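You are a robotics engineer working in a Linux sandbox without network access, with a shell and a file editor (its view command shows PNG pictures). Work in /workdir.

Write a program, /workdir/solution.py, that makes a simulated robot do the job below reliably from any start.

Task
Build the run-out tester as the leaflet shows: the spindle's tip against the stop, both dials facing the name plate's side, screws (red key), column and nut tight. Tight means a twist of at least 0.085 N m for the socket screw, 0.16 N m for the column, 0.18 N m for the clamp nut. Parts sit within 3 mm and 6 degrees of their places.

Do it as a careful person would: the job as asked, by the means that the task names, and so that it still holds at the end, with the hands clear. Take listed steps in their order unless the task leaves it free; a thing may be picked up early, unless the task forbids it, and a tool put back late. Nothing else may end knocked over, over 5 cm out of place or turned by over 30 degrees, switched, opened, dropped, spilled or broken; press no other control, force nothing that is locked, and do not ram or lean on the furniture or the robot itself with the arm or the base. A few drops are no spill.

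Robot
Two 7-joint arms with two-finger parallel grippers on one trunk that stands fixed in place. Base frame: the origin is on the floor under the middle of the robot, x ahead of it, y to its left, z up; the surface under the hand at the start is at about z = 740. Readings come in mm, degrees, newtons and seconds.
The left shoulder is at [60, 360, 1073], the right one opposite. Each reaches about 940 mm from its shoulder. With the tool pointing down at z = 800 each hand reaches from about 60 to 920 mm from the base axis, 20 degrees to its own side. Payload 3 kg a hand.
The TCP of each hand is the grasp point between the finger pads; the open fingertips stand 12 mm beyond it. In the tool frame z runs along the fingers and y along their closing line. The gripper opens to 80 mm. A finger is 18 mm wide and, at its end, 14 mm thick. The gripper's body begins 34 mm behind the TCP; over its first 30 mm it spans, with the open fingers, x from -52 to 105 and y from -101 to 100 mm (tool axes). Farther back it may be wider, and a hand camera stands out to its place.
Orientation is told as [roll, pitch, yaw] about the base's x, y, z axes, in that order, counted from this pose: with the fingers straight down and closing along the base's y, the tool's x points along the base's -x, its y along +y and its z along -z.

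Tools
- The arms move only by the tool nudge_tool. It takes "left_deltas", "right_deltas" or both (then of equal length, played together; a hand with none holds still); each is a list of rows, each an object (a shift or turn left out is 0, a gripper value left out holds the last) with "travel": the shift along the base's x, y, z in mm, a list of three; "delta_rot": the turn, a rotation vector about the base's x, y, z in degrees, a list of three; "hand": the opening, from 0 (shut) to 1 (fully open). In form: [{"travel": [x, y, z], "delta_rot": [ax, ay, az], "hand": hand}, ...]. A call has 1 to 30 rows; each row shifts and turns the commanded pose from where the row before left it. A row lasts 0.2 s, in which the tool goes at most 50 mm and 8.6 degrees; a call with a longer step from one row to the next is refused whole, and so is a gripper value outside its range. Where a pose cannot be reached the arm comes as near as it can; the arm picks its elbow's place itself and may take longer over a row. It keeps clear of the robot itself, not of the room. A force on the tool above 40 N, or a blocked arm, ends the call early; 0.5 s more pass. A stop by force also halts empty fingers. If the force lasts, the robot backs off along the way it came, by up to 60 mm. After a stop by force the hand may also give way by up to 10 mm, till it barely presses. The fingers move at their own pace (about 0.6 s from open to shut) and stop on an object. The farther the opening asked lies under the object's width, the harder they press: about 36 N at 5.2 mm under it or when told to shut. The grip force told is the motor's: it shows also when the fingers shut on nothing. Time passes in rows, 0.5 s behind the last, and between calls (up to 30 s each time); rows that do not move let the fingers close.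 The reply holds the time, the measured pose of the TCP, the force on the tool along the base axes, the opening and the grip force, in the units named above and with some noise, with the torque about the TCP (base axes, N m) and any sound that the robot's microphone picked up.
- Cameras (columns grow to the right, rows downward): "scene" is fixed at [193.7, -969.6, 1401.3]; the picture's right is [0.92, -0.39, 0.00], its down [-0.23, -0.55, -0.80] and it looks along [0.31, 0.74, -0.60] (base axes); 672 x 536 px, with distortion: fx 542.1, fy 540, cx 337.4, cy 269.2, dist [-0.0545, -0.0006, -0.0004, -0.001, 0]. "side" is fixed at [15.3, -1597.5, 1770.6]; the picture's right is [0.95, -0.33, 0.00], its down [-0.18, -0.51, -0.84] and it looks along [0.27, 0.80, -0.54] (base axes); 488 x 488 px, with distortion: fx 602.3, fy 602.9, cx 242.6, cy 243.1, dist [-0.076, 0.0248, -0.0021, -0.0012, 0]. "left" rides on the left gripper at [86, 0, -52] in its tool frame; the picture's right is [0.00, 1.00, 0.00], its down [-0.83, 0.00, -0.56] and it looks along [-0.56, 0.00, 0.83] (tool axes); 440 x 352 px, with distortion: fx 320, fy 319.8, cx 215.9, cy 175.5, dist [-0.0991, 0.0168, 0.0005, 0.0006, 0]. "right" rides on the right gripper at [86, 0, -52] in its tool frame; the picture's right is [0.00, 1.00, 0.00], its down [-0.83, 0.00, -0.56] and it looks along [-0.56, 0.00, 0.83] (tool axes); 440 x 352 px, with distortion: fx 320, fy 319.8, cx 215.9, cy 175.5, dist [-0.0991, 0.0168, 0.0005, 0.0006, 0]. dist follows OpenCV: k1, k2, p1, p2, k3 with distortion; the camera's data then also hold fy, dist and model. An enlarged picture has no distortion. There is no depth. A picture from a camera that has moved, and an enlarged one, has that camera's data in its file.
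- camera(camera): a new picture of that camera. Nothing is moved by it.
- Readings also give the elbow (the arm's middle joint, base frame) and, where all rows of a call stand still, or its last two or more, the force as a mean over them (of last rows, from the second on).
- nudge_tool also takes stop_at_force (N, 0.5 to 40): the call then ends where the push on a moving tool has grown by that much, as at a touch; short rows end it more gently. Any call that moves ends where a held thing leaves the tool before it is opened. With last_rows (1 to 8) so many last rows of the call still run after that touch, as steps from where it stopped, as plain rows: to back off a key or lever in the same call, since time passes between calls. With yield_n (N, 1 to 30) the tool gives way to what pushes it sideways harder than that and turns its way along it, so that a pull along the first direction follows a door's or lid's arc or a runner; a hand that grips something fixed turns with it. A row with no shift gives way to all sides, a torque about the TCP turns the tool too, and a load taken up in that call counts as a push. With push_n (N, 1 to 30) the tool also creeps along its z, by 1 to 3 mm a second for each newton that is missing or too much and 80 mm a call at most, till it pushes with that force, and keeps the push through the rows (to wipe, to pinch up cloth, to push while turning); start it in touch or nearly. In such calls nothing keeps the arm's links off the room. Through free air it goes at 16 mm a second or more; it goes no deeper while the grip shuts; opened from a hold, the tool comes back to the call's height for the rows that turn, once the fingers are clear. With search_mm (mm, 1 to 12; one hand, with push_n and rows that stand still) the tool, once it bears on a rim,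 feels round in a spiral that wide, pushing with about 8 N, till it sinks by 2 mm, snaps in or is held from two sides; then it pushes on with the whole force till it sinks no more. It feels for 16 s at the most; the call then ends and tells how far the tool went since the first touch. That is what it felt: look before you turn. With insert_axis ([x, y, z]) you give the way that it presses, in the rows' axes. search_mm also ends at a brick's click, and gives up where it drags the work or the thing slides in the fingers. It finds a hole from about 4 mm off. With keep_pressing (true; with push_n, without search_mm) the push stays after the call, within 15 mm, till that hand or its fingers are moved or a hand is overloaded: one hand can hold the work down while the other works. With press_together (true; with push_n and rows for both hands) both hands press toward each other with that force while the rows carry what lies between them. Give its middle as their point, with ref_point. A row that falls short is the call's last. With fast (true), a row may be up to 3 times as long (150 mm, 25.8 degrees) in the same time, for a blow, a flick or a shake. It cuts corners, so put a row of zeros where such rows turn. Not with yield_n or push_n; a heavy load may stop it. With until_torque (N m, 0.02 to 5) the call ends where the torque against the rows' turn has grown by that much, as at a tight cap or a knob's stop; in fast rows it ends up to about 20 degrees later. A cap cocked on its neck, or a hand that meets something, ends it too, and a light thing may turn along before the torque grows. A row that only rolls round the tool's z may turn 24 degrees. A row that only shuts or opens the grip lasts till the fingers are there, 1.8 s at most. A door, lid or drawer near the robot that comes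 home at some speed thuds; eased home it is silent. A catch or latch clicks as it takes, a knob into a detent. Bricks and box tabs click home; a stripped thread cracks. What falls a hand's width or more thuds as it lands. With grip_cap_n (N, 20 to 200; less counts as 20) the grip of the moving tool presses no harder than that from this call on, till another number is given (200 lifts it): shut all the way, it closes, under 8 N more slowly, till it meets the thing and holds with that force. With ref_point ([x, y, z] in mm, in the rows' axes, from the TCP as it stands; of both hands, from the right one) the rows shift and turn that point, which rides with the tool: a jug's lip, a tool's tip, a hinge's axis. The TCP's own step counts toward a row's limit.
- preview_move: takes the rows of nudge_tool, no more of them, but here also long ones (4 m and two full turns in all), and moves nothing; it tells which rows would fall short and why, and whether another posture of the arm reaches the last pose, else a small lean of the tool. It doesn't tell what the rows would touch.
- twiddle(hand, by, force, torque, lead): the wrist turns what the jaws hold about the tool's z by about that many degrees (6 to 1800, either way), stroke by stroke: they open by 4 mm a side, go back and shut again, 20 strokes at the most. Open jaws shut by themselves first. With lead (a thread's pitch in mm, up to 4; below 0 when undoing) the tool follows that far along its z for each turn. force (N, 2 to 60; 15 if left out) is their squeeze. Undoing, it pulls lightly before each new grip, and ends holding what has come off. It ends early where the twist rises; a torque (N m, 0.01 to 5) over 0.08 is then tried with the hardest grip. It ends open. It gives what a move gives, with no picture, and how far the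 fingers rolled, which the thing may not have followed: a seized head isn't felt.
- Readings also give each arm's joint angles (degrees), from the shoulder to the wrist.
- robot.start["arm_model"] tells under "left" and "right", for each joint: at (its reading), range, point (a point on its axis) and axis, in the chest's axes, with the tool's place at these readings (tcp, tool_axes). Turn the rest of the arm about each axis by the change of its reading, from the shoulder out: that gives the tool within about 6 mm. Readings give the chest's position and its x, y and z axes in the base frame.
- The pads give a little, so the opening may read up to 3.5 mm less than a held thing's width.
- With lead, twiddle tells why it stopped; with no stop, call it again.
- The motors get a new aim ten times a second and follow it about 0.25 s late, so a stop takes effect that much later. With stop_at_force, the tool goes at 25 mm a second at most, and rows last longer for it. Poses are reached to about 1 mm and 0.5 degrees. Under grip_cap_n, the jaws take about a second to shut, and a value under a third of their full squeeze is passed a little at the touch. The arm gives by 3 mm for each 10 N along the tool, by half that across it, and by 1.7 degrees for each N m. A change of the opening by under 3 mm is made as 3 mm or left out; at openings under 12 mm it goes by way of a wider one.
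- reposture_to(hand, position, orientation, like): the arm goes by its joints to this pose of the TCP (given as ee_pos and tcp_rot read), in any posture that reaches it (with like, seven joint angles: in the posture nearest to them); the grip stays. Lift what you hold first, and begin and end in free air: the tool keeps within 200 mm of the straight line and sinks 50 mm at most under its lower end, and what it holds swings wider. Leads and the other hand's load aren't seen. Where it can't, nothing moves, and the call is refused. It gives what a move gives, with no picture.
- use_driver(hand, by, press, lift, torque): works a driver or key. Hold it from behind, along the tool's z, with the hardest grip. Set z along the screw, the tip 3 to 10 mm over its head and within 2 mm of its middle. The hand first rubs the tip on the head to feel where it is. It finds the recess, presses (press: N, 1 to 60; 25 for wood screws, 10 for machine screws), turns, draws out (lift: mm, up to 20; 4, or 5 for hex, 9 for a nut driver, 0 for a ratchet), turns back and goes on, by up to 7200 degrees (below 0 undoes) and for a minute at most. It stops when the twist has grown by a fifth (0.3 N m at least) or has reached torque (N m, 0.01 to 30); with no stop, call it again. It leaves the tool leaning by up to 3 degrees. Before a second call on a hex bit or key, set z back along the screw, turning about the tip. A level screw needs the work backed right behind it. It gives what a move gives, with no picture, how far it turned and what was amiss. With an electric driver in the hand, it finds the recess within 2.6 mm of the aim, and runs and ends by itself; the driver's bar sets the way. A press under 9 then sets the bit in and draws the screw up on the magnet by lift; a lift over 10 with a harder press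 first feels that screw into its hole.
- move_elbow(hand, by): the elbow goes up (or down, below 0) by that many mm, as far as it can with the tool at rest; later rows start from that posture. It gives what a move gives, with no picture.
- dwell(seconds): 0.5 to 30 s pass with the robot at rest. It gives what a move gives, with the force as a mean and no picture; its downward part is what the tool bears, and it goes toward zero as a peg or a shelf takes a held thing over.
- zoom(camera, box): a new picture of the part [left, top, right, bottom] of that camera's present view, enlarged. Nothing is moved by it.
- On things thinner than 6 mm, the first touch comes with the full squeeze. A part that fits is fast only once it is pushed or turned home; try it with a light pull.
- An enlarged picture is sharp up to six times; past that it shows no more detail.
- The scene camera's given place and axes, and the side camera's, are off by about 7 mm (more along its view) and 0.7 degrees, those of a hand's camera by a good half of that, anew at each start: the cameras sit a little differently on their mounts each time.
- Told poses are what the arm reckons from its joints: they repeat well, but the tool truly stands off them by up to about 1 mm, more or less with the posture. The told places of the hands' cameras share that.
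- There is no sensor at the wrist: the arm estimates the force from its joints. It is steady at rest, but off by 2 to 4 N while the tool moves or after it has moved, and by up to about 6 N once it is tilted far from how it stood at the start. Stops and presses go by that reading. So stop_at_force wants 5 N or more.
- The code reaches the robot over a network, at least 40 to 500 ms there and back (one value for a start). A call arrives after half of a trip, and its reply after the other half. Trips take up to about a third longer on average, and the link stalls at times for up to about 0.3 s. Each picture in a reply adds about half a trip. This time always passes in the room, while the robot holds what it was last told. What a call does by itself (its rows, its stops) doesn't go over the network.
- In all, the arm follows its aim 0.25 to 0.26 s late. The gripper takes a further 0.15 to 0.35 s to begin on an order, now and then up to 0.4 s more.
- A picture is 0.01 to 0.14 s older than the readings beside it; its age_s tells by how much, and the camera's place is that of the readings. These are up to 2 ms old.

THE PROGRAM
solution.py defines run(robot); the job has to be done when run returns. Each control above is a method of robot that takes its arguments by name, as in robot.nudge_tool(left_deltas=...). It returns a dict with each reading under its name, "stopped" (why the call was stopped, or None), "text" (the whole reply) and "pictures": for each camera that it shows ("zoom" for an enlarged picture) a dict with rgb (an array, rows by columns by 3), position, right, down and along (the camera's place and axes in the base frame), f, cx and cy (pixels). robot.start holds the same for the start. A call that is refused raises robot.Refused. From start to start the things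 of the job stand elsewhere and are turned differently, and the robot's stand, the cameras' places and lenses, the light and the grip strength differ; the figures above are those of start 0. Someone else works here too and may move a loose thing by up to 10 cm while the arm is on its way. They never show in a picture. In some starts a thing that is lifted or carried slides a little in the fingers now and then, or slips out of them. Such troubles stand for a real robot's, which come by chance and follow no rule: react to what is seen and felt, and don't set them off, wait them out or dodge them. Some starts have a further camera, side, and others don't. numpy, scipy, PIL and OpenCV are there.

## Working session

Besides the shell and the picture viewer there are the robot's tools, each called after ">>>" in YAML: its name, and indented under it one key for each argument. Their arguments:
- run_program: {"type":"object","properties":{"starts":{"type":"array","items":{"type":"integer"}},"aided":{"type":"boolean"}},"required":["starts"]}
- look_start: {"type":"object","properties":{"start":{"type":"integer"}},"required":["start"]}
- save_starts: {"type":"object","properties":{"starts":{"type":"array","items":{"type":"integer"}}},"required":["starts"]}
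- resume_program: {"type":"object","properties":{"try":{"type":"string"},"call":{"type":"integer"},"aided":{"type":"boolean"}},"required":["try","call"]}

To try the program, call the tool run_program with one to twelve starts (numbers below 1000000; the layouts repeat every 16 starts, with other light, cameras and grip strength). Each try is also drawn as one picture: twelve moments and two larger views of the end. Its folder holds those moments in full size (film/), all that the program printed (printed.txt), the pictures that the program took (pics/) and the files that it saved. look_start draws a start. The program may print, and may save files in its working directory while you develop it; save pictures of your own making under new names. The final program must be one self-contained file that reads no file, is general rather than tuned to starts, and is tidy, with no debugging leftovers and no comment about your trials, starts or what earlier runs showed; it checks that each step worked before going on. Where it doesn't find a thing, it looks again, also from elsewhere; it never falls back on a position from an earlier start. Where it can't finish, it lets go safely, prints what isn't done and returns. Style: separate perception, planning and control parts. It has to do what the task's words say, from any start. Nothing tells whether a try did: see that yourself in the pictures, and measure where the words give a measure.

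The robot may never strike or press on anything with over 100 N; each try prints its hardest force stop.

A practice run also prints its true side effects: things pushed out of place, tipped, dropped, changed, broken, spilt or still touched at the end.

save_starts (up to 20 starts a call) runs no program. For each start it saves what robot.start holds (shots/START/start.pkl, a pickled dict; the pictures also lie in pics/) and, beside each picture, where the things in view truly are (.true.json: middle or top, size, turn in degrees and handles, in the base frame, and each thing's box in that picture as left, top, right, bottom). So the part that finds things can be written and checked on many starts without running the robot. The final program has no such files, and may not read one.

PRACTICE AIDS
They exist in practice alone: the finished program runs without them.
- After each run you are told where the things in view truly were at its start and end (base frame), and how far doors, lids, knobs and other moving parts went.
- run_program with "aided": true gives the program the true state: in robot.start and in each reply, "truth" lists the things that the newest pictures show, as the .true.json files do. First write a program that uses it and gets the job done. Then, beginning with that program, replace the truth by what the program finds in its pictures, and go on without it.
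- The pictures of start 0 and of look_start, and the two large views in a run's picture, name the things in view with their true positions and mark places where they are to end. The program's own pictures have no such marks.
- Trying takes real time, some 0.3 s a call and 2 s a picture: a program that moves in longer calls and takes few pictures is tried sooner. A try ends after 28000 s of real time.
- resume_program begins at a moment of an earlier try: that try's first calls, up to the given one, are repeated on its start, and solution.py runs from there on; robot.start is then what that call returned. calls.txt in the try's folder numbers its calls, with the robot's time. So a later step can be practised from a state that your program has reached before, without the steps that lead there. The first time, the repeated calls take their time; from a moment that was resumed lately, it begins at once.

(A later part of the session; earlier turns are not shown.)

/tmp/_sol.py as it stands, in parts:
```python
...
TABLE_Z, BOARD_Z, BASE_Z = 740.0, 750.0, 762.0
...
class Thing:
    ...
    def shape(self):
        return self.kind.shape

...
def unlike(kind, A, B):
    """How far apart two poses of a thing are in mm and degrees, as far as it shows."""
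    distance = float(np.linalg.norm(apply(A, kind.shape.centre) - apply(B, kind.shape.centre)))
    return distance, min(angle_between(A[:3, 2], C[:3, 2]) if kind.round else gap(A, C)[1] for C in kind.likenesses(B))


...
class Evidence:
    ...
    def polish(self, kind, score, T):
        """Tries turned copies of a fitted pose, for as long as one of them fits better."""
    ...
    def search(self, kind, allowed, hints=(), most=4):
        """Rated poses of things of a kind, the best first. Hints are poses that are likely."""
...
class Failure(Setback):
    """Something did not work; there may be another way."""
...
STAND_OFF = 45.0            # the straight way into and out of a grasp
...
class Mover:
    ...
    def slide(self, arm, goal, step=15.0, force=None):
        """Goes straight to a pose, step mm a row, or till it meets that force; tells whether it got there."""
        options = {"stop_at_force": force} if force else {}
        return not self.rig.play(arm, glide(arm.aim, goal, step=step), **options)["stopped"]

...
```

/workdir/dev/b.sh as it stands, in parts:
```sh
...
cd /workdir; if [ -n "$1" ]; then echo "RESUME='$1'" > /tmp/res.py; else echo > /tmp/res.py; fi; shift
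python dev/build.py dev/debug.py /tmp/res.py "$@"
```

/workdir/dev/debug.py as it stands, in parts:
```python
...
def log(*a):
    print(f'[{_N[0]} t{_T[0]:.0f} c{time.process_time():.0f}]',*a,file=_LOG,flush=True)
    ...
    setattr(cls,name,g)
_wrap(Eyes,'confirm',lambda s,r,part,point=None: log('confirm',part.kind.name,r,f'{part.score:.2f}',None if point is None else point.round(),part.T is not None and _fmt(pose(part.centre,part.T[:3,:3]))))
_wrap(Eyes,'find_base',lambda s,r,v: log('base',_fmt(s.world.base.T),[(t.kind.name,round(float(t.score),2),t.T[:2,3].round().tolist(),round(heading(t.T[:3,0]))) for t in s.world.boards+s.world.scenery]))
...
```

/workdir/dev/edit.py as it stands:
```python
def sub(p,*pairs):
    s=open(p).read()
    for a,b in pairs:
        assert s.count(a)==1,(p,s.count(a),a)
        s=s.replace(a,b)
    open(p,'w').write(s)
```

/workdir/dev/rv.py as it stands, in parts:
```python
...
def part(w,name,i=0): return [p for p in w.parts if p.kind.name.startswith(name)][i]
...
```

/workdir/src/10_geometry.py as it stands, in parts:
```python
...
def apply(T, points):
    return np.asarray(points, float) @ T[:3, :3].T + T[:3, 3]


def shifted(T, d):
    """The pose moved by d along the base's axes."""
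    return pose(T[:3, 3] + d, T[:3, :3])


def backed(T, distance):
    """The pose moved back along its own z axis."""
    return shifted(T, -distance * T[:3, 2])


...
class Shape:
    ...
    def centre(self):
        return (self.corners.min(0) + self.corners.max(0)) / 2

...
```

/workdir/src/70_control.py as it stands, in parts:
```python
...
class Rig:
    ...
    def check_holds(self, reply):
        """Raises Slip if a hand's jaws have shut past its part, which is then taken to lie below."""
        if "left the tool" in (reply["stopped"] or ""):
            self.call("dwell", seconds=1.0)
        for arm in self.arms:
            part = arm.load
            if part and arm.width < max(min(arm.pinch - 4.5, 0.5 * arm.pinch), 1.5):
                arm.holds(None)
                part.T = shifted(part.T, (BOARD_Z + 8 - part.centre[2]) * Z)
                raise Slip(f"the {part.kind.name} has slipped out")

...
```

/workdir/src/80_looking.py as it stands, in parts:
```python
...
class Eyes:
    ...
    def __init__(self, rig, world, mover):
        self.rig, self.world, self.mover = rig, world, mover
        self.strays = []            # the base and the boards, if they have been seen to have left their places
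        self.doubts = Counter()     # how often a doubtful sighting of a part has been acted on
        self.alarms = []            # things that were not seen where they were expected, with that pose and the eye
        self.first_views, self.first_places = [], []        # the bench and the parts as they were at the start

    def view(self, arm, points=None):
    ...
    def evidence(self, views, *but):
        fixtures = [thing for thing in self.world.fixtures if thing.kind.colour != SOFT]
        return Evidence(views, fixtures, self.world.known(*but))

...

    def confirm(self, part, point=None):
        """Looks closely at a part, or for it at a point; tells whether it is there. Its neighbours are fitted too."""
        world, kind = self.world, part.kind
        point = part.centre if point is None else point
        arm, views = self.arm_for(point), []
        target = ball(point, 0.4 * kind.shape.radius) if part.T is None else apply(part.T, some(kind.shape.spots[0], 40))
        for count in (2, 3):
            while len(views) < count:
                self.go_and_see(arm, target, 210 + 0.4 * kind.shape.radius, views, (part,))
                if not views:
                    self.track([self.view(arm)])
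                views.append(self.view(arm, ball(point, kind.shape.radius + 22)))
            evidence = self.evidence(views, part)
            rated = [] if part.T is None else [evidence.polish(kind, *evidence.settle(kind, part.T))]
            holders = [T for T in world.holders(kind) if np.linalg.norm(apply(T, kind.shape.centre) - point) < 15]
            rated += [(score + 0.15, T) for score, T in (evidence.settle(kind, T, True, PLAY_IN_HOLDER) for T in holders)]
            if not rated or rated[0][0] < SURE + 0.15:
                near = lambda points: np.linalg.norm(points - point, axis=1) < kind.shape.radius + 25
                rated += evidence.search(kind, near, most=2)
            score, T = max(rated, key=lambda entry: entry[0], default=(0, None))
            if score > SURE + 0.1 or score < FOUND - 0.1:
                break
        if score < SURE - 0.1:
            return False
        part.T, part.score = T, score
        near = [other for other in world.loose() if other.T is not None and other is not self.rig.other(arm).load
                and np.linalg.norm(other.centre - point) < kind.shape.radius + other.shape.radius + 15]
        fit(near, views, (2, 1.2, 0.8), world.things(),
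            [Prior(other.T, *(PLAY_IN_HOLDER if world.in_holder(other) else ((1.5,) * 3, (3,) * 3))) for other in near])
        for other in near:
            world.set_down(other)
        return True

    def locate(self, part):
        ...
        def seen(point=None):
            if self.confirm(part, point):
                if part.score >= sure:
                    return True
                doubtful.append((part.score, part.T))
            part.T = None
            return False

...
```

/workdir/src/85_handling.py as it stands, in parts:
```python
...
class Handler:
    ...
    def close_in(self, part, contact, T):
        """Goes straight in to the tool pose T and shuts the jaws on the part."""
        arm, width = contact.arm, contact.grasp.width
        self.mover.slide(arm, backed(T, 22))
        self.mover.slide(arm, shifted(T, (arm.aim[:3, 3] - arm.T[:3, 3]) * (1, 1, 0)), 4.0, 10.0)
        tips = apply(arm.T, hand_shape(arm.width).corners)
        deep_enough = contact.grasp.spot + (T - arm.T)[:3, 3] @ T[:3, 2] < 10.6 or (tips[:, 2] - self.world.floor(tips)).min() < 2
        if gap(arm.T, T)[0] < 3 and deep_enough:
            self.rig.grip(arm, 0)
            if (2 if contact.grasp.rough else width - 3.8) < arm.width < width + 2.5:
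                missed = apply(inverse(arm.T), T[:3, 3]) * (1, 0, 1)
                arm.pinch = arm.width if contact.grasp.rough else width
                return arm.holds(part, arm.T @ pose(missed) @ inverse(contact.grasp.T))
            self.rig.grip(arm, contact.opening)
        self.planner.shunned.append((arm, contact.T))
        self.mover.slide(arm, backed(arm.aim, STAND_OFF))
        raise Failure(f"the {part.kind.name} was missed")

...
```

```bash
cd /workdir && python - <<'EOF'
import sys; sys.path.insert(0,'dev')
from edit import sub
sub('src/70_control.py',('''                part.T = shifted(part.T, (BOARD_Z + 8 - part.centre[2]) * Z)
''','''                part.T = shifted(part.T, (BOARD_Z - apply(part.T, part.shape.corners)[:, 2].min()) * Z)
'''))
sub('src/80_looking.py',
('''    def confirm(self, part, point=None):
        """Looks closely at a part, or for it at a point; tells whether it is there. Its neighbours are fitted too."""
''','''    def confirm(self, part, point=None, follow=True):
        """Looks closely at a part, or for it at a point; tells whether it is there. Its neighbours are fitted too.

        A part that turns up at the edge of the pictures is followed and looked at once more."""
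'''),
('''                rated += evidence.search(kind, near, most=2)
''','''                rated += evidence.search(kind, near, most=2)
                rated += [] if part.T is None else [evidence.polish(kind, *evidence.settle_lying(kind, part.T))]
'''),
('''        part.T, part.score = T, score
        near = [other''','''        part.T, part.score = T, score
        if follow and np.linalg.norm(part.centre - point) > 20:
            return self.confirm(part, follow=False)
        near = [other'''),
('''        self.alarms = []            # things that were not seen where they were expected, with that pose and the eye
''','''        self.alarms = []            # things that were not seen where they were expected, with that pose and the eye
        self.misses = []            # the parts that the fingers have shut on in vain, with their poses then
'''),
('''            if self.confirm(part, point):
                if part.score >= sure:
                    return True
                doubtful.append((part.score, part.T))
''','''            if self.confirm(part, point):
                score = part.score - 0.2 * sum(other is part and unlike(part.kind, T, part.T)[0] < 4 for other, T in self.misses)
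                if score >= sure:
                    return True
                doubtful.append((score, part.T))
'''))
sub('src/85_handling.py',('''        self.planner.shunned.append((arm, contact.T))
        self.mover.slide(arm, backed(arm.aim, STAND_OFF))
        raise Failure(f"the {part.kind.name} was missed")''','''            self.eyes.misses.append((part, part.T))
        self.planner.shunned.append((arm, contact.T))
        self.mover.slide(arm, backed(arm.aim, STAND_OFF))
        raise Failure(f"the {part.kind.name} was missed")'''))
sub('dev/debug.py',("lambda s,r,part,point=None: log('confirm'","lambda s,r,part,point=None,follow=True: log('confirm'"))
EOF
python dev/lg.py 039_start19 109 122 . x170; python dev/lg.py 039_start23 275 304 . x190 | grep -v refit; python dev/lg.py 039_start23 373 383 . x250 | tail -4; grep -h "40 N\|above" runs/039_start2[13]/log.txt | cut -c1-220
```

```text
109 confirm guide rod True 0.57 [353. 22. 758.] [356.7, 64.4, 749.7] z[-1.0, 0.04, 0.0] yaw-92
109 RESULT guide rod base 89s ('0.57', '[356.7, 64.4, 749.7] z[-1.0, 0.04, 0.0] yaw-92') [([386.0, -38.0, 812.0], 0)]
109 === cycle guide rod far
109 aside guide rod 7.4 l w15 o27 lean15 c0.5 G[6.0, 9.0, 97.0] | l w15 o27 lean15 c0.2 G[6.0, 9.0, 97.0]
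114 sight -0.08 [0. 0. 0.] 0.0
117 l 1 {} F [-11.6, 9.8, 10.7] Tz 0.01 w 0.0 z 759.7 yaw 132 ::
119 ! close_in the guide rod was missed
119 SETBACK the guide rod was missed
119 === cycle clamp nut base
275 confirm screw True 0.80 [493. 612. 758.] [489.2, 615.7, 744.2] z[0.65, 0.75, 0.13] yaw-55
275 RESULT screw far 66s ('0.80', '[489.2, 615.7, 744.2] z[0.65, 0.75, 0.13] yaw-55') [([653.0, 485.0, 754.0], 81), ([488.0, 617.0, 744.0], 81)]
275 === cycle guide rod base
280 confirm guide rod True 1.00 None [636.8, 271.9, 800.0] z[-0.0, 0.0, 1.0] yaw-93
280 aside guide rod 0.0 l w8 o20 lean0 c0.0 G[-0.0, -0.0, 89.0] | l w8 o20 lean0 c0.0 G[-0.0, -0.0, 89.0]
284 sight 1.07 [ 0.3 -0.4 0.1] 0.5
287 gripped w 8.0 missed [ 0.2 0.5 -0. ] F [-0.5 -0.1 -0.9]
288 SETBACK the guide rod has slipped out
288 === cycle end stop base
289 reposture_to l 0 {} F [-0.3, -0.8, 0.5] Tz -0.09 w 0.0 z 869.0 yaw 0 :: stopped : the held thing left the tool;
290 dwell r 0 {'seconds': 1.0} F [-1.9, 1.4, 0.8] Tz 0.09 w 61.0 z 1263.6 yaw -65 ::
290 ! travel the left arm did not arrive (stopped : the held thing left the tool; the commanded pose is now the measured one)
295 confirm end stop True 1.29 None [640.1, 332.2, 783.3] z[-0.0, 0.0, 1.0] yaw-95
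295 aside end stop 0.0 l w12 o24 lean0 c0.0 G[-0.0, -0.0, 44.0] | l w12 o24 lean0 c0.0 G[-0.0, -0.0, 44.0]
299 sight 1.33 [-0.3 -0.3 0.8] 0.4
301 l 6 {'force': 10.0} F [-0.5, -1.2, 1.8] Tz -0.03 w 24.0 z 815.6 yaw 0 :: stopped in row 5 : FORCE;
302 ! close_in the end stop was missed
302 SETBACK the end stop was missed
302 === cycle spindle base
381 l 2 {} F [-0.4, -0.4, 0.9] Tz -0.09 w 0.0 z 795.9 yaw 177 :: stopped in row 2 : the held thing left the tool;
382 dwell r 0 {'seconds': 1.0} F [-1.4, 1.6, 0.0] Tz -0.11 w 61.0 z 1264.0 yaw 89 ::
382 SETBACK the spindle has slipped out
382 === cycle washer base
[153 t346 c61]     nudge_tool l 2 {} F [0.6, 2.5, 1.7] Tz -0.04 w 8.8 z 817.9 yaw -120 :: stops so far: 1, the hardest at 40 N | stopped in row 2 (left hand): the force on the tool passed its limit at 40 N (the readings 
[154 t348 c61]     reposture_to l 0 {} F [2.1, 1.7, -0.9] Tz -0.05 w 8.8 z 826.6 yaw -120 :: stops so far: 1, the hardest at 40 N
[155 t350 c61]     nudge_tool l 1 {} F [2.0, 1.7, -1.0] Tz -0.04 w 28.8 z 826.5 yaw -120 :: stops so far: 1, the hardest at 40 N
[156 t353 c61]     dwell r 0 {'seconds': 2.0} F [-0.9, 0.3, 1.2] Tz -0.12 w 80.0 z 1263.6 yaw -65 :: stops so far: 1, the hardest at 40 N
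[157 t354 c61]     reposture_to l 0 {} F [1.0, 1.9, -1.2] Tz -0.06 w 28.8 z 884.9 yaw -120 :: stops so far: 1, the hardest at 40 N
[160 t358 c61]     reposture_to l 0 {} F [1.4, 2.4, -0.2] Tz -0.02 w 28.8 z 884.6 yaw 150 :: stops so far: 1, the hardest at 40 N
[162 t362 c63]     nudge_tool l 1 {} F [1.4, 2.4, -0.1] Tz -0.02 w 21.8 z 884.6 yaw 150 :: stops so far: 1, the hardest at 40 N
[163 t368 c63]     reposture_to l 0 {} F [-0.8, -0.1, 0.5] Tz 0.02 w 21.8 z 819.5 yaw 49 :: stops so far: 1, the hardest at 40 N
[166 t371 c63]     nudge_tool l 2 {} F [0.1, 1.4, 0.2] Tz 0.0 w 21.8 z 797.2 yaw 49 :: stops so far: 1, the hardest at 40 N
[167 t373 c63]     nudge_tool l 6 {'stop_at_force': 10.0} F [0.0, 0.1, -0.4] Tz -0.03 w 21.8 z 775.5 yaw 49 :: stops so far: 1, the hardest at 40 N
[168 t374 c63]     nudge_tool l 1 {} F [0.1, 0.1, -0.5] Tz -0.03 w 8.7 z 775.3 yaw 49 :: stops so far: 1, the hardest at 40 N
[169 t376 c63]     nudge_tool l 2 {} F [1.6, 1.6, -1.3] Tz -0.08 w 8.7 z 795.5 yaw 49 :: stops so far: 1, the hardest at 40 N
[171 t378 c63]     nudge_tool l 1 {} F [2.1, 0.6, -0.3] Tz -0.02 w 8.7 z 829.7 yaw 49 :: stops so far: 1, the hardest at 40 N
[172 t380 c63]     reposture_to l 0 {} F [1.6, 3.1, -1.8] Tz 0.02 w 8.7 z 830.0 yaw 49 :: stops so far: 1, the hardest at 40 N
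[173 t381 c63]     nudge_tool l 1 {} F [-0.1, 4.1, 1.9] Tz 0.01 w 8.7 z 799.8 yaw 49 :: stops so far: 1, the hardest at 40 N
[174 t383 c63]     nudge_tool l 1 {} F [0.1, 4.0, 0.1] Tz -0.05 w 28.5 z 798.6 yaw 49 :: stops so far: 1, the hardest at 40 N
[175 t386 c63]     dwell r 0 {'seconds': 2.0} F [-1.6, 1.0, -0.4] Tz 0.14 w 80.0 z 1263.6 yaw -65 :: stops so far: 1, the hardest at 40 N
[176 t387 c63]     nudge_tool l 1 {} F [1.2, 2.2, -2.7] Tz 0.01 w 28.6 z 829.4 yaw 49 :: stops so far: 1, the hardest at 40 N
[177 t389 c63]     reposture_to l 0 {} F [0.3, 0.4, -1.0] Tz -0.02 w 28.6 z 883.9 yaw 60 :: stops so far: 1, the hardest at 40 N
[180 t394 c63]     reposture_to l 0 {} F [1.6, 0.8, -0.3] Tz -0.08 w 28.6 z 884.3 yaw -30 :: stops so far: 1, the hardest at 40 N
[182 t397 c64]     reposture_to l 0 {} F [0.8, 0.9, 0.8] Tz -0.16 w 28.6 z 1004.1 yaw -30 :: stops so far: 1, the hardest at 40 N
[184 t401 c64]     reposture_to l 0 {} F [1.6, 1.1, -1.7] Tz 0.06 w 28.6 z 1004.0 yaw -120 :: stops so far: 1, the hardest at 40 N
[186 t405 c64]     reposture_to l 0 {} F [2.2, 1.3, 0.3] Tz -0.05 w 28.6 z 1004.5 yaw 150 :: stops so far: 1, the hardest at 40 N
[188 t413 c70]     reposture_to l 0 {} F [-0.2, 0.2, -0.7] Tz 0.0 w 28.6 z 883.6 yaw 150 :: stops so far: 1, the hardest at 40 N
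[191 t418 c70]     reposture_to l 0 {} F [-0.5, 2.7, -0.1] Tz -0.03 w 28.6 z 883.5 yaw -90 :: stops so far: 1, the hardest at 40 N
[193 t421 c71]     reposture_to l 0 {} F [-0.1, 1.4, -1.5] Tz 0.04 w 28.6 z 888.5 yaw -90 :: stops so far: 1, the hardest at 40 N
[196 t426 c71]     reposture_to l 0 {} F [-1.0, 1.9, -1.0] Tz 0.0 w 28.6 z 883.9 yaw 150 :: stops so far: 1, the hardest at 40 N
[198 t429 c72]     reposture_to l 0 {} F [0.5, 1.7, -0.2] Tz 0.0 w 28.6 z 883.6 yaw 150 :: stops so far: 1, the hardest at 40 N
[201 t437 c72]     reposture_to l 0 {} F [1.6, 0.7, -0.7] Tz -0.17 w 28.6 z 883.6 yaw 30 :: stops so far: 1, the hardest at 40 N
[203 t442 c73]     reposture_to l 0 {} F [-2.6, 0.5, 1.0] Tz 0.01 w 28.6 z 1169.1 yaw 0 :: stops so far: 1, the hardest at 40 N
[205 t444 c73]     reposture_to l 0 {} F [2.1, 2.0, -1.6] Tz 0.04 w 28.6 z 1192.9 yaw 0 :: stops so far: 1, the hardest at 40 N
[207 t448 c73]     reposture_to l 0 {} F [0.9, -0.4, 0.4] Tz -0.03 w 28.6 z 1192.8 yaw 90 :: stops so far: 1, the hardest at 40 N
[209 t451 c73]     reposture_to l 0 {} F [0.9, 0.9, -1.1] Tz -0.13 w 28.6 z 888.7 yaw 90 :: stops so far: 1, the hardest at 40 N
[212 t457 c73]     reposture_to l 0 {} F [0.1, 1.8, -1.2] Tz -0.04 w 28.6 z 883.4 yaw -60 :: stops so far: 1, the hardest at 40 N
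[214 t460 c74]     reposture_to l 0 {} F [-0.1, 1.9, -0.9] Tz -0.06 w 28.6 z 884.1 yaw -60 :: stops so far: 1, the hardest at 40 N
[217 t465 c74]     reposture_to l 0 {} F [0.2, 1.9, -0.9] Tz -0.05 w 28.6 z 884.3 yaw 60 :: stops so far: 1, the hardest at 40 N
[219 t468 c75]     reposture_to l 0 {} F [2.1, 1.8, -0.1] Tz -0.03 w 28.6 z 884.4 yaw 60 :: stops so far: 1, the hardest at 40 N
[222 t472 c75]     reposture_to l 0 {} F [0.2, 0.5, -2.5] Tz 0.05 w 28.6 z 883.5 yaw -30 :: stops so far: 1, the hardest at 40 N
[224 t476 c75]     reposture_to l 0 {} F [1.1, 0.9, -0.9] Tz -0.07 w 28.6 z 1263.9 yaw -6 :: stops so far: 1, the hardest at 40 N
[225 t479 c75]     reposture_to r 0 {} F [-1.8, 1.3, -0.4] Tz 0.13 w 80.0 z 1168.7 yaw 0 :: stops so far: 1, the hardest at 40 N
[227 t482 c75]     reposture_to r 0 {} F [-0.4, 0.7, -0.6] Tz -0.02 w 80.0 z 1192.4 yaw 0 :: stops so far: 1, the hardest at 40 N
[229 t485 c76]     reposture_to r 0 {} F [-1.6, 1.0, 1.2] Tz 0.13 w 80.0 z 1192.7 yaw -90 :: stops so far: 1, the hardest at 40 N
[231 t488 c76]     reposture_to r 0 {} F [0.0, 0.5, 0.0] Tz -0.18 w 80.0 z 1264.0 yaw -65 :: stops so far: 1, the hardest at 40 N
[232 t491 c76]     reposture_to l 0 {} F [1.6, 1.1, -0.6] Tz -0.02 w 28.6 z 883.9 yaw 0 :: stops so far: 1, the hardest at 40 N
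[235 t496 c76]     reposture_to l 0 {} F [1.2, 2.2, -2.7] Tz 0.02 w 28.6 z 883.9 yaw -90 :: stops so far: 1, the hardest at 40 N
[237 t498 c77]     reposture_to l 0 {} F [2.0, 1.3, -1.0] Tz -0.02 w 28.6 z 883.5 yaw -90 :: stops so far: 1, the hardest at 40 N
[240 t502 c77]     reposture_to l 0 {} F [-0.7, 2.5, -0.1] Tz 0.05 w 28.6 z 883.8 yaw -180 :: stops so far: 1, the hardest at 40 N
[242 t507 c77]     reposture_to l 0 {} F [0.1, 0.9, -0.2] Tz 0.09 w 28.6 z 1036.2 yaw -180 :: stops so far: 1, the hardest at 40 N
[244 t510 c77]     reposture_to l 0 {} F [1.9, 0.9, -0.1] Tz -0.08 w 28.6 z 1036.4 yaw -90 :: stops so far: 1, the hardest at 40 N
[246 t515 c77]     reposture_to l 0 {} F [1.1, 2.6, -0.4] Tz 0.14 w 28.6 z 1062.7 yaw 30 :: stops so far: 1, the hardest at 40 N
[248 t525 c83]     reposture_to l 0 {} F [0.3, 1.5, -0.7] Tz 0.07 w 28.6 z 888.4 yaw 30 :: stops so far: 1, the hardest at 40 N
[251 t531 c83]     reposture_to l 0 {} F [0.7, 1.4, -1.3] Tz 0.05 w 28.6 z 883.9 yaw -120 :: stops so far: 1, the hardest at 40 N
[253 t535 c84]     reposture_to l 0 {} F [-0.7, 1.5, -0.4] Tz 0.14 w 28.6 z 841.6 yaw -120 :: stops so far: 1, the hardest at 40 N
[256 t538 c84]     reposture_to l 0 {} F [-0.9, 0.2, -1.4] Tz -0.05 w 28.6 z 902.1 yaw 180 :: stops so far: 1, the hardest at 40 N
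[258 t541 c85]     reposture_to l 0 {} F [1.9, 1.6, -2.2] Tz 0.06 w 28.6 z 901.9 yaw 180 :: stops so far: 1, the hardest at 40 N
[261 t544 c85]     reposture_to l 0 {} F [2.5, 0.4, -0.2] Tz -0.14 w 28.6 z 864.3 yaw -120 :: stops so far: 1, the hardest at 40 N
[263 t547 c85]     reposture_to l 0 {} F [0.9, 1.4, -1.9] Tz -0.05 w 28.6 z 946.0 yaw -150 :: stops so far: 1, the hardest at 40 N
[265 t552 c85]     reposture_to l 0 {} F [1.4, 1.0, -1.5] Tz -0.03 w 28.6 z 957.2 yaw 0 :: stops so far: 1, the hardest at 40 N
[267 t557 c86]     reposture_to l 0 {} F [1.5, 0.8, 0.5] Tz -0.01 w 28.6 z 913.0 yaw -90 :: stops so far: 1, the hardest at 40 N
[268 t560 c86]     reposture_to l 0 {} F [2.2, 2.0, 0.2] Tz -0.02 w 28.6 z 914.8 yaw -90 :: stops so far: 1, the hardest at 40 N
[271 t565 c86]     reposture_to l 0 {} F [1.8, 1.3, -1.0] Tz 0.02 w 28.6 z 915.0 yaw 30 :: stops so far: 1, the hardest at 40 N
[273 t567 c87]     nudge_tool l 1 {} F [1.7, 1.2, -1.0] Tz 0.0 w 19.6 z 914.9 yaw 30 :: stops so far: 1, the hardest at 40 N
[274 t570 c87]     reposture_to l 0 {} F [-1.8, 1.0, -1.3] Tz 0.06 w 19.6 z 819.7 yaw 88 :: stops so far: 1, the hardest at 40 N
[277 t572 c87]     nudge_tool l 2 {} F [1.4, 1.6, -0.3] Tz -0.02 w 19.6 z 796.3 yaw 88 :: stops so far: 1, the hardest at 40 N
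[278 t574 c87]     nudge_tool l 6 {'stop_at_force': 10.0} F [0.6, 1.6, 0.3] Tz 0.09 w 19.6 z 774.5 yaw 88 :: stops so far: 1, the hardest at 40 N
[279 t576 c87]     nudge_tool l 1 {} F [0.0, 1.5, 0.4] Tz 0.11 w 6.9 z 774.5 yaw 88 :: stops so far: 1, the hardest at 40 N
[280 t577 c87]     nudge_tool l 3 {} F [0.3, 1.4, -2.3] Tz -0.09 w 6.9 z 804.3 yaw 88 :: stops so far: 1, the hardest at 40 N
[282 t579 c87]     nudge_tool l 1 {} F [0.1, -0.7, -1.7] Tz -0.13 w 6.9 z 829.5 yaw 88 :: stops so far: 1, the hardest at 40 N
[283 t581 c87]     reposture_to l 0 {} F [1.9, 2.6, -0.6] Tz -0.04 w 6.9 z 830.5 yaw 88 :: stops so far: 1, the hardest at 40 N
[284 t582 c87]     nudge_tool l 2 {} F [0.6, 1.3, -0.6] Tz -0.03 w 6.9 z 782.8 yaw 88 :: stops so far: 1, the hardest at 40 N
[286 t584 c87]     nudge_tool l 2 {} F [1.6, 1.0, -0.9] Tz 0.0 w 6.9 z 765.5 yaw 88 :: stops so far: 1, the hardest at 40 N
[287 t586 c87]     nudge_tool l 8 {'stop_at_force': 6.0} F [0.7, 0.3, 1.6] Tz -0.09 w 6.9 z 752.1 yaw 88 :: stops so far: 1, the hardest at 40 N | stopped in row 8 (left hand): FORCE; 
[288 t588 c87]     nudge_tool l 1 {} F [1.2, 0.2, 1.6] Tz -0.1 w 19.9 z 752.1 yaw 88 :: stops so far: 1, the hardest at 40 N
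[289 t589 c87]     nudge_tool l 4 {} F [1.7, 2.4, -1.6] Tz -0.03 w 19.9 z 767.2 yaw 88 :: stops so far: 1, the hardest at 40 N
[290 t591 c87]     nudge_tool l 3 {} F [0.6, 2.2, -1.5] Tz -0.08 w 19.9 z 797.1 yaw 88 :: stops so far: 1, the hardest at 40 N
[291 t594 c87]     reposture_to l 0 {} F [2.4, 1.6, -1.3] Tz 0.0 w 19.9 z 1263.3 yaw 65 :: stops so far: 1, the hardest at 40 N
[292 t597 c87]     reposture_to r 0 {} F [-0.9, 0.6, 0.7] Tz -0.03 w 80.0 z 888.7 yaw -60 :: stops so far: 1, the hardest at 40 N
[295 t604 c87]     reposture_to r 0 {} F [-2.2, 0.2, 0.2] Tz 0.03 w 80.0 z 883.8 yaw 150 :: stops so far: 1, the hardest at 40 N
[297 t606 c88]     nudge_tool r 1 {} F [-2.0, 0.4, 0.2] Tz 0.02 w 40.0 z 883.6 yaw 150 :: stops so far: 1, the hardest at 40 N
[298 t609 c88]     reposture_to r 0 {} F [0.3, 1.2, 1.4] Tz 0.06 w 40.0 z 801.6 yaw 94 :: stops so far: 1, the hardest at 40 N
[301 t611 c88]     nudge_tool r 2 {} F [-1.0, -0.1, 1.0] Tz 0.16 w 40.0 z 778.7 yaw 94 :: stops so far: 1, the hardest at 40 N
[302 t613 c88]     nudge_tool r 6 {'stop_at_force': 10.0} F [-1.4, 0.3, 1.4] Tz 0.17 w 40.0 z 757.4 yaw 94 :: stops so far: 1, the hardest at 40 N
[303 t615 c88]     nudge_tool r 1 {} F [-1.5, 0.7, 1.6] Tz 0.15 w 26.8 z 757.5 yaw 94 :: stops so far: 1, the hardest at 40 N
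[304 t616 c88]     nudge_tool r 2 {} F [-0.7, 1.0, -1.6] Tz 0.02 w 26.8 z 777.1 yaw 94 :: stops so far: 1, the hardest at 40 N
[306 t618 c88]     nudge_tool r 4 {} F [-1.0, 0.2, -1.9] Tz 0.04 w 26.8 z 900.6 yaw 94 :: stops so far: 1, the hardest at 40 N
[307 t621 c88]     reposture_to r 0 {} F [-0.2, 0.2, 0.3] Tz 0.12 w 26.8 z 899.4 yaw 95 :: stops so far: 1, the hardest at 40 N
[308 t623 c88]     nudge_tool r 2 {} F [-1.1, 0.6, -0.3] Tz 0.06 w 26.8 z 850.3 yaw 94 :: stops so far: 1, the hardest at 40 N
[309 t624 c88]     nudge_tool r 1 {} F [-1.1, 0.5, 0.9] Tz 0.03 w 46.8 z 849.7 yaw 94 :: stops so far: 1, the hardest at 40 N
[310 t627 c88]     dwell r 0 {'seconds': 2.0} F [-1.1, 0.6, 0.9] Tz 0.02 w 46.8 z 849.7 yaw 94 :: stops so far: 1, the hardest at 40 N
[311 t628 c88]     reposture_to r 0 {} F [-1.1, 0.2, -0.6] Tz 0.05 w 46.8 z 890.4 yaw 90 :: stops so far: 1, the hardest at 40 N
[314 t633 c88]     reposture_to r 0 {} F [-1.2, 0.0, 0.0] Tz -0.05 w 46.8 z 890.3 yaw -180 :: stops so far: 1, the hardest at 40 N
[316 t637 c89]     reposture_to r 0 {} F [0.2, 0.6, 0.4] Tz 0.12 w 46.8 z 1263.4 yaw 115 :: stops so far: 1, the hardest at 40 N
[317 t639 c89]     nudge_tool l 1 {} F [1.7, 2.3, -0.7] Tz -0.04 w 39.9 z 1263.2 yaw 65 :: stops so far: 1, the hardest at 40 N
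[318 t642 c89]     reposture_to l 0 {} F [1.9, 2.0, 1.2] Tz -0.04 w 39.9 z 823.9 yaw -88 :: stops so far: 1, the hardest at 40 N
[321 t644 c89]     nudge_tool l 2 {} F [1.9, 0.9, 0.4] Tz -0.06 w 39.9 z 801.7 yaw -88 :: stops so far: 1, the hardest at 40 N
[322 t646 c89]     nudge_tool l 6 {'stop_at_force': 10.0} F [-0.7, 0.9, -0.1] Tz 0.0 w 39.9 z 779.6 yaw -88 :: stops so far: 1, the hardest at 40 N
[323 t648 c89]     nudge_tool l 1 {} F [-0.6, 0.6, -0.2] Tz 0.01 w 27.3 z 779.4 yaw -88 :: stops so far: 1, the hardest at 40 N
[324 t649 c89]     nudge_tool l 2 {} F [0.2, -1.3, -1.3] Tz 0.06 w 27.3 z 799.4 yaw -88 :: stops so far: 1, the hardest at 40 N
[326 t651 c89]     nudge_tool l 1 {} F [2.7, 3.3, -2.8] Tz -0.11 w 27.3 z 829.5 yaw -88 :: stops so far: 1, the hardest at 40 N
[327 t655 c89]     reposture_to l 0 {} F [1.7, 2.0, -3.5] Tz -0.02 w 27.3 z 830.1 yaw -88 :: stops so far: 1, the hardest at 40 N
[328 t656 c89]     nudge_tool l 1 {} F [0.1, 0.9, -1.7] Tz 0.03 w 27.3 z 801.8 yaw -88 :: stops so far: 1, the hardest at 40 N
[329 t658 c89]     nudge_tool l 1 {} F [0.4, 1.5, 0.4] Tz -0.09 w 47.2 z 801.6 yaw -88 :: stops so far: 1, the hardest at 40 N
[330 t661 c89]     dwell r 0 {'seconds': 2.0} F [-1.4, 0.2, 0.4] Tz -0.03 w 46.8 z 1263.5 yaw 115 :: stops so far: 1, the hardest at 40 N
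[331 t662 c90]     nudge_tool l 1 {} F [1.3, 0.1, -1.9] Tz -0.08 w 47.2 z 829.8 yaw -88 :: stops so far: 1, the hardest at 40 N
[332 t665 c90]     reposture_to l 0 {} F [0.0, 2.7, -3.0] Tz 0.02 w 47.2 z 896.4 yaw -60 :: stops so far: 1, the hardest at 40 N
[335 t670 c90]     reposture_to l 0 {} F [1.5, 0.4, -2.3] Tz -0.05 w 47.2 z 890.4 yaw 90 :: stops so far: 1, the hardest at 40 N
[337 t674 c90]     reposture_to l 0 {} F [2.7, 1.7, -1.0] Tz -0.09 w 47.2 z 1025.2 yaw 90 :: stops so far: 1, the hardest at 40 N
[339 t680 c91]     reposture_to l 0 {} F [0.2, -0.5, -0.2] Tz 0.03 w 47.2 z 1004.4 yaw -120 :: stops so far: 1, the hardest at 40 N
[341 t683 c91]     reposture_to l 0 {} F [0.4, 2.4, -0.9] Tz 0.07 w 47.2 z 1003.8 yaw 180 :: stops so far: 1, the hardest at 40 N
[343 t691 c96]     reposture_to l 0 {} F [1.3, 1.9, -1.6] Tz -0.12 w 47.2 z 883.8 yaw -150 :: stops so far: 1, the hardest at 40 N
[346 t700 c96]     reposture_to l 0 {} F [0.2, 3.0, -0.6] Tz 0.05 w 47.2 z 883.6 yaw 120 :: stops so far: 1, the hardest at 40 N
[348 t703 c97]     reposture_to l 0 {} F [1.8, 2.6, -0.7] Tz 0.08 w 47.2 z 1264.1 yaw 65 :: stops so far: 1, the hardest at 40 N
[349 t706 c97]     reposture_to r 0 {} F [-0.9, 0.1, 0.7] Tz -0.01 w 46.8 z 896.4 yaw 120 :: stops so far: 1, the hardest at 40 N
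[352 t710 c97]     reposture_to r 0 {} F [0.3, 0.2, 0.5] Tz 0.02 w 46.8 z 897.0 yaw 30 :: stops so far: 1, the hardest at 40 N
[354 t714 c98]     nudge_tool r 1 {} F [0.2, 0.2, 0.6] Tz 0.0 w 52.8 z 897.1 yaw 30 :: stops so far: 1, the hardest at 40 N
[355 t716 c98]     reposture_to r 0 {} F [-1.4, -0.4, -0.2] Tz -0.08 w 52.8 z 806.8 yaw 90 :: stops so far: 1, the hardest at 40 N
[358 t718 c98]     nudge_tool r 2 {} F [-2.4, 0.7, 0.6] Tz -0.07 w 52.8 z 784.3 yaw 90 :: stops so far: 1, the hardest at 40 N
[359 t720 c98]     nudge_tool r 6 {'stop_at_force': 10.0} F [-2.3, 0.2, 2.2] Tz 0.01 w 52.9 z 762.0 yaw 90 :: stops so far: 1, the hardest at 40 N
[360 t722 c98]     nudge_tool r 1 {} F [-0.9, 0.7, 1.0] Tz -0.01 w 41.1 z 762.2 yaw 90 :: stops so far: 1, the hardest at 40 N
[361 t724 c98]     nudge_tool r 5 {} F [-1.6, -0.2, -0.5] Tz -0.14 w 41.1 z 822.7 yaw 90 :: stops so far: 1, the hardest at 40 N
[363 t726 c98]     nudge_tool r 2 {} F [-0.9, 1.4, -1.0] Tz -0.03 w 40.9 z 864.8 yaw 90 :: stops so far: 1, the hardest at 40 N
[364 t729 c98]     reposture_to r 0 {} F [-1.3, -1.2, -0.4] Tz 0.1 w 40.9 z 865.3 yaw 90 :: stops so far: 1, the hardest at 40 N
[365 t730 c98]     nudge_tool r 1 {} F [-0.7, 0.4, 0.2] Tz 0.1 w 40.9 z 833.3 yaw 90 :: stops so far: 1, the hardest at 40 N
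[366 t731 c98]     nudge_tool r 1 {} F [-0.4, 0.5, 0.6] Tz 0.1 w 61.0 z 833.2 yaw 90 :: stops so far: 1, the hardest at 40 N
[367 t734 c98]     dwell r 0 {'seconds': 2.0} F [-0.3, 0.5, 0.7] Tz 0.08 w 61.0 z 833.2 yaw 90 :: stops so far: 1, the hardest at 40 N
[368 t737 c98]     reposture_to r 0 {} F [-0.7, 0.6, 0.0] Tz 0.03 w 61.0 z 1263.8 yaw 18 :: stops so far: 1, the hardest at 40 N
[369 t740 c98]     reposture_to l 0 {} F [1.9, 1.8, 0.6] Tz 0.02 w 47.2 z 896.1 yaw 30 :: stops so far: 1, the hardest at 40 N
[372 t749 c99]     reposture_to l 0 {} F [1.6, 1.3, -1.9] Tz -0.05 w 47.2 z 896.3 yaw 150 :: stops so far: 1, the hardest at 40 N
[374 t753 c101]     nudge_tool l 1 {} F [1.5, 1.3, -1.9] Tz -0.05 w 53.2 z 896.3 yaw 150 :: stops so far: 1, the hardest at 40 N
[375 t758 c101]     reposture_to l 0 {} F [1.3, 1.1, 0.5] Tz -0.1 w 53.2 z 818.9 yaw -54 :: stops so far: 1, the hardest at 40 N
[378 t760 c101]     nudge_tool l 2 {} F [0.0, 1.2, -1.5] Tz 0.03 w 53.2 z 795.8 yaw -54 :: stops so far: 1, the hardest at 40 N
[379 t762 c101]     nudge_tool l 6 {'stop_at_force': 10.0} F [0.2, 3.2, 2.1] Tz -0.03 w 53.2 z 774.2 yaw -54 :: stops so far: 1, the hardest at 40 N
[380 t764 c101]     nudge_tool l 1 {} F [1.5, 3.0, 0.0] Tz -0.03 w 40.5 z 774.1 yaw -54 :: stops so far: 1, the hardest at 40 N
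[381 t765 c101]     nudge_tool l 2 {} F [1.2, 1.0, -1.4] Tz -0.05 w 40.5 z 794.6 yaw -54 :: stops so far: 1, the hardest at 40 N
[383 t767 c101]     nudge_tool l 1 {} F [1.6, -0.4, -2.0] Tz -0.02 w 40.5 z 830.0 yaw -54 :: stops so far: 1, the hardest at 40 N
[384 t770 c101]     reposture_to l 0 {} F [0.4, 1.8, -2.5] Tz -0.09 w 40.4 z 830.3 yaw -54 :: stops so far: 1, the hardest at 40 N
[385 t772 c101]     nudge_tool l 1 {} F [0.4, 1.3, -1.8] Tz 0.02 w 40.4 z 798.0 yaw -54 :: stops so far: 1, the hardest at 40 N
[386 t774 c101]     nudge_tool l 1 {} F [0.7, 1.2, -0.3] Tz 0.0 w 60.4 z 797.0 yaw -54 :: stops so far: 1, the hardest at 40 N
[387 t777 c101]     dwell r 0 {'seconds': 2.0} F [-1.2, -0.4, 0.4] Tz -0.04 w 61.0 z 1263.6 yaw 18 :: stops so far: 1, the hardest at 40 N
[388 t778 c101]     nudge_tool l 1 {} F [-0.1, 0.0, -3.4] Tz -0.09 w 60.4 z 828.9 yaw -54 :: stops so far: 1, the hardest at 40 N
[389 t781 c101]     reposture_to l 0 {} F [-0.4, 1.1, -1.4] Tz -0.11 w 60.4 z 895.5 yaw -60 :: stops so far: 1, the hardest at 40 N
[392 t785 c102]     reposture_to l 0 {} F [0.3, 0.7, -0.2] Tz -0.06 w 60.4 z 895.5 yaw -150 :: stops so far: 1, the hardest at 40 N
[393 t785 c106] confirm dial False 0.40 None [590.2, 219.6, 758.0] z[0.59, -0.81, -0.01] yaw-144
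[394 t792 c106]     reposture_to l 0 {} F [0.7, 1.1, -2.0] Tz 0.01 w 60.4 z 1004.7 yaw -150 :: stops so far: 1, the hardest at 40 N
[396 t796 c106]     reposture_to l 0 {} F [0.6, 0.1, 1.0] Tz 0.06 w 60.4 z 1004.2 yaw -30 :: stops so far: 1, the hardest at 40 N
[398 t800 c106]     reposture_to l 0 {} F [0.7, 1.5, -1.1] Tz 0.01 w 60.4 z 1004.0 yaw 60 :: stops so far: 1, the hardest at 40 N
[400 t814 c117]     reposture_to l 0 {} F [1.5, 0.3, -1.2] Tz -0.01 w 60.4 z 895.6 yaw 60 :: stops so far: 1, the hardest at 40 N
[403 t818 c117]     reposture_to l 0 {} F [1.1, 2.2, -0.4] Tz -0.09 w 60.4 z 895.5 yaw -30 :: stops so far: 1, the hardest at 40 N
[405 t823 c119]     reposture_to l 0 {} F [2.0, 1.1, -0.3] Tz 0.07 w 60.4 z 895.0 yaw -30 :: stops so far: 1, the hardest at 40 N
[408 t827 c119]     reposture_to l 0 {} F [0.1, 0.4, -1.7] Tz -0.1 w 60.4 z 895.5 yaw -120 :: stops so far: 1, the hardest at 40 N
[410 t832 c122]     reposture_to l 0 {} F [0.8, 1.7, -1.1] Tz -0.11 w 60.4 z 895.6 yaw -120 :: stops so far: 1, the hardest at 40 N
[413 t837 c122]     reposture_to l 0 {} F [0.7, 2.8, 0.3] Tz 0.03 w 60.4 z 895.8 yaw 0 :: stops so far: 1, the hardest at 40 N
[415 t843 c124]     reposture_to l 0 {} F [0.6, 1.3, -1.3] Tz 0.13 w 60.4 z 1169.0 yaw 0 :: stops so far: 1, the hardest at 40 N
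[417 t846 c125]     reposture_to l 0 {} F [0.6, 1.9, 1.2] Tz -0.03 w 60.4 z 1192.9 yaw 0 :: stops so far: 1, the hardest at 40 N
[419 t849 c125]     reposture_to l 0 {} F [-0.8, 2.8, -2.3] Tz 0.0 w 60.4 z 1192.8 yaw 90 :: stops so far: 1, the hardest at 40 N
[421 t853 c125]     reposture_to l 0 {} F [1.0, 0.9, -1.0] Tz -0.07 w 60.4 z 895.1 yaw 90 :: stops so far: 1, the hardest at 40 N
[424 t857 c125]     reposture_to l 0 {} F [-1.2, 0.8, -0.2] Tz -0.03 w 60.4 z 895.2 yaw 0 :: stops so far: 1, the hardest at 40 N
[416 t720 c119]     nudge_tool l 1 {} F [-1.9, -1.9, 1.2] Tz 0.0 w 26.9 z 774.6 yaw 0 :: stops so far: 1, the hardest at 40 N | stopped in row 1 (left hand): the force on the tool passed its limit at 40 N (the readings a
[417 t722 c119]     nudge_tool l 2 {} F [-2.0, 0.0, -0.8] Tz -0.07 w 26.9 z 795.6 yaw 0 :: stops so far: 1, the hardest at 40 N
[419 t724 c119]     nudge_tool l 2 {} F [0.6, -1.7, 0.9] Tz 0.1 w 26.9 z 866.0 yaw 0 :: stops so far: 1, the hardest at 40 N
[420 t726 c119]     reposture_to l 0 {} F [0.4, -2.4, 1.5] Tz -0.02 w 26.9 z 864.6 yaw 0 :: stops so far: 1, the hardest at 40 N
[421 t728 c119]     nudge_tool l 2 {} F [-1.4, -0.6, 2.5] Tz -0.09 w 26.9 z 797.2 yaw 0 :: stops so far: 1, the hardest at 40 N
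[422 t729 c119]     nudge_tool l 1 {} F [-1.8, -0.6, 2.4] Tz -0.08 w 46.9 z 797.5 yaw 0 :: stops so far: 1, the hardest at 40 N
[423 t731 c119]     dwell r 0 {'seconds': 2.0} F [-0.2, 1.7, 0.5] Tz -0.04 w 47.0 z 1264.0 yaw 32 :: stops so far: 1, the hardest at 40 N
[424 t732 c119]     nudge_tool l 1 {} F [-0.3, -0.6, 0.6] Tz -0.12 w 46.9 z 829.8 yaw 0 :: stops so far: 1, the hardest at 40 N
[425 t735 c119]     reposture_to l 0 {} F [0.1, -2.9, 0.6] Tz -0.01 w 46.9 z 884.3 yaw 30 :: stops so far: 1, the hardest at 40 N
[428 t741 c120]     reposture_to l 0 {} F [-1.6, 0.9, -0.5] Tz 0.03 w 46.9 z 884.4 yaw 180 :: stops so far: 1, the hardest at 40 N
[430 t744 c120]     reposture_to l 0 {} F [0.8, 0.0, 1.3] Tz -0.1 w 46.9 z 1004.8 yaw 180 :: stops so far: 1, the hardest at 40 N
[432 t747 c120]     reposture_to l 0 {} F [-1.6, -1.7, 0.9] Tz 0.05 w 46.9 z 1004.5 yaw -90 :: stops so far: 1, the hardest at 40 N
[434 t751 c120]     reposture_to l 0 {} F [1.2, -0.9, 0.7] Tz 0.04 w 46.9 z 1004.5 yaw 30 :: stops so far: 1, the hardest at 40 N
[436 t756 c123]     reposture_to l 0 {} F [0.6, -2.0, 0.8] Tz 0.04 w 46.9 z 869.8 yaw 30 :: stops so far: 1, the hardest at 40 N
[439 t760 c123]     reposture_to l 0 {} F [-1.4, -1.3, 1.2] Tz -0.07 w 46.9 z 870.4 yaw 120 :: stops so far: 1, the hardest at 40 N
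[441 t763 c123]     reposture_to l 0 {} F [0.0, -1.2, 1.6] Tz 0.05 w 46.9 z 1263.7 yaw 65 :: stops so far: 1, the hardest at 40 N
[442 t766 c123]     reposture_to r 0 {} F [-1.9, 0.2, -0.6] Tz 0.01 w 47.0 z 901.4 yaw 30 :: stops so far: 1, the hardest at 40 N
[445 t770 c124]     reposture_to r 0 {} F [-2.4, 2.3, -0.7] Tz 0.13 w 47.0 z 901.8 yaw -90 :: stops so far: 1, the hardest at 40 N
[447 t772 c124]     nudge_tool r 1 {} F [-2.4, 2.4, -0.9] Tz 0.13 w 41.0 z 901.6 yaw -90 :: stops so far: 1, the hardest at 40 N
[448 t774 c124]     reposture_to r 0 {} F [-0.4, 1.2, -1.4] Tz 0.04 w 41.0 z 812.6 yaw -93 :: stops so far: 1, the hardest at 40 N
[451 t775 c124]     nudge_tool r 2 {} F [-1.3, 1.8, 0.2] Tz 0.17 w 41.0 z 789.5 yaw -93 :: stops so far: 1, the hardest at 40 N
[452 t777 c124]     nudge_tool r 6 {'stop_at_force': 10.0} F [-2.0, 2.1, -0.1] Tz -0.03 w 41.0 z 767.8 yaw -93 :: stops so far: 1, the hardest at 40 N
[453 t778 c124]     nudge_tool r 1 {} F [-2.8, 2.0, 0.2] Tz 0.0 w 27.2 z 767.5 yaw -93 :: stops so far: 1, the hardest at 40 N
[454 t780 c124]     nudge_tool r 5 {} F [-2.4, 1.3, -2.0] Tz 0.05 w 27.2 z 817.1 yaw -93 :: stops so far: 1, the hardest at 40 N
[456 t781 c125]     nudge_tool r 1 {} F [-1.1, 2.4, -1.4] Tz -0.08 w 27.2 z 830.5 yaw -93 :: stops so far: 1, the hardest at 40 N
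[457 t784 c125]     reposture_to r 0 {} F [-0.7, 0.8, -1.0] Tz 0.06 w 27.2 z 830.3 yaw -3 :: stops so far: 1, the hardest at 40 N
[458 t785 c125]     nudge_tool r 1 {} F [-2.1, 2.8, -3.0] Tz 0.03 w 27.2 z 798.9 yaw -3 :: stops so far: 1, the hardest at 40 N
[460 t786 c125]     nudge_tool r 2 {} F [-1.1, 1.8, -2.0] Tz 0.01 w 27.2 z 780.6 yaw -3 :: stops so far: 1, the hardest at 40 N
[461 t789 c125]     nudge_tool r 8 {'stop_at_force': 6.0} F [-2.5, 1.9, -1.0] Tz 0.2 w 27.2 z 767.5 yaw -3 :: stops so far: 1, the hardest at 40 N
[462 t790 c125]     nudge_tool r 1 {} F [-2.8, 2.0, -1.4] Tz 0.18 w 40.2 z 766.4 yaw -3 :: stops so far: 1, the hardest at 40 N
[463 t791 c125]     nudge_tool r 4 {} F [-2.7, 0.6, -1.1] Tz 0.02 w 40.2 z 781.2 yaw -3 :: stops so far: 1, the hardest at 40 N
[464 t793 c125]     nudge_tool r 3 {} F [-1.7, 2.8, -0.4] Tz -0.08 w 40.2 z 811.7 yaw -3 :: stops so far: 1, the hardest at 40 N
[465 t794 c125]     reposture_to r 0 {} F [-2.5, 1.3, 0.8] Tz 0.06 w 40.2 z 912.5 yaw 0 :: stops so far: 1, the hardest at 40 N
[468 t800 c125]     reposture_to r 0 {} F [-1.6, -0.6, 0.4] Tz 0.11 w 40.2 z 906.6 yaw 150 :: stops so far: 1, the hardest at 40 N
[470 t801 c126]     nudge_tool r 1 {} F [-1.5, -0.7, 0.3] Tz 0.1 w 40.2 z 906.6 yaw 150 :: stops so far: 1, the hardest at 40 N
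[471 t806 c126]     reposture_to r 0 {} F [-3.1, 0.7, 1.1] Tz 0.15 w 40.2 z 839.9 yaw 0 :: stops so far: 1, the hardest at 40 N
[474 t808 c126]     nudge_tool r 2 {} F [-1.0, 1.0, 0.4] Tz 0.07 w 40.2 z 817.4 yaw 0 :: stops so far: 1, the hardest at 40 N
[475 t809 c126]     nudge_tool r 6 {'stop_at_force': 10.0} F [-1.7, 1.2, 1.3] Tz 0.18 w 40.2 z 795.1 yaw 0 :: stops so far: 1, the hardest at 40 N
[476 t811 c126]     nudge_tool r 1 {} F [-1.9, 1.3, 1.5] Tz 0.14 w 27.5 z 795.2 yaw 0 :: stops so far: 1, the hardest at 40 N
[477 t812 c126]     nudge_tool r 2 {} F [-1.2, 3.2, -3.0] Tz -0.23 w 27.5 z 814.7 yaw 0 :: stops so far: 1, the hardest at 40 N
[479 t813 c126]     nudge_tool r 2 {} F [-1.6, 2.2, -0.2] Tz -0.08 w 27.0 z 864.9 yaw 0 :: stops so far: 1, the hardest at 40 N
[480 t816 c126]     reposture_to r 0 {} F [-1.6, -0.1, -0.9] Tz 0.05 w 27.0 z 865.3 yaw 0 :: stops so far: 1, the hardest at 40 N
[481 t817 c126]     nudge_tool r 1 {} F [-0.8, 0.9, -2.1] Tz 0.09 w 27.0 z 861.2 yaw 0 :: stops so far: 1, the hardest at 40 N
[482 t818 c126]     nudge_tool r 1 {} F [-1.3, 1.0, -0.7] Tz -0.02 w 47.0 z 861.3 yaw 0 :: stops so far: 1, the hardest at 40 N
[483 t820 c126]     dwell r 0 {'seconds': 2.0} F [-1.3, 0.9, -0.9] Tz -0.03 w 47.0 z 861.2 yaw 0 :: stops so far: 1, the hardest at 40 N
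[484 t822 c126]     reposture_to r 0 {} F [-2.3, 1.4, -0.1] Tz 0.03 w 47.0 z 888.7 yaw 0 :: stops so far: 1, the hardest at 40 N
[487 t826 c126]     reposture_to r 0 {} F [-2.9, 1.8, 0.8] Tz 0.03 w 47.0 z 889.7 yaw 90 :: stops so far: 1, the hardest at 40 N
```

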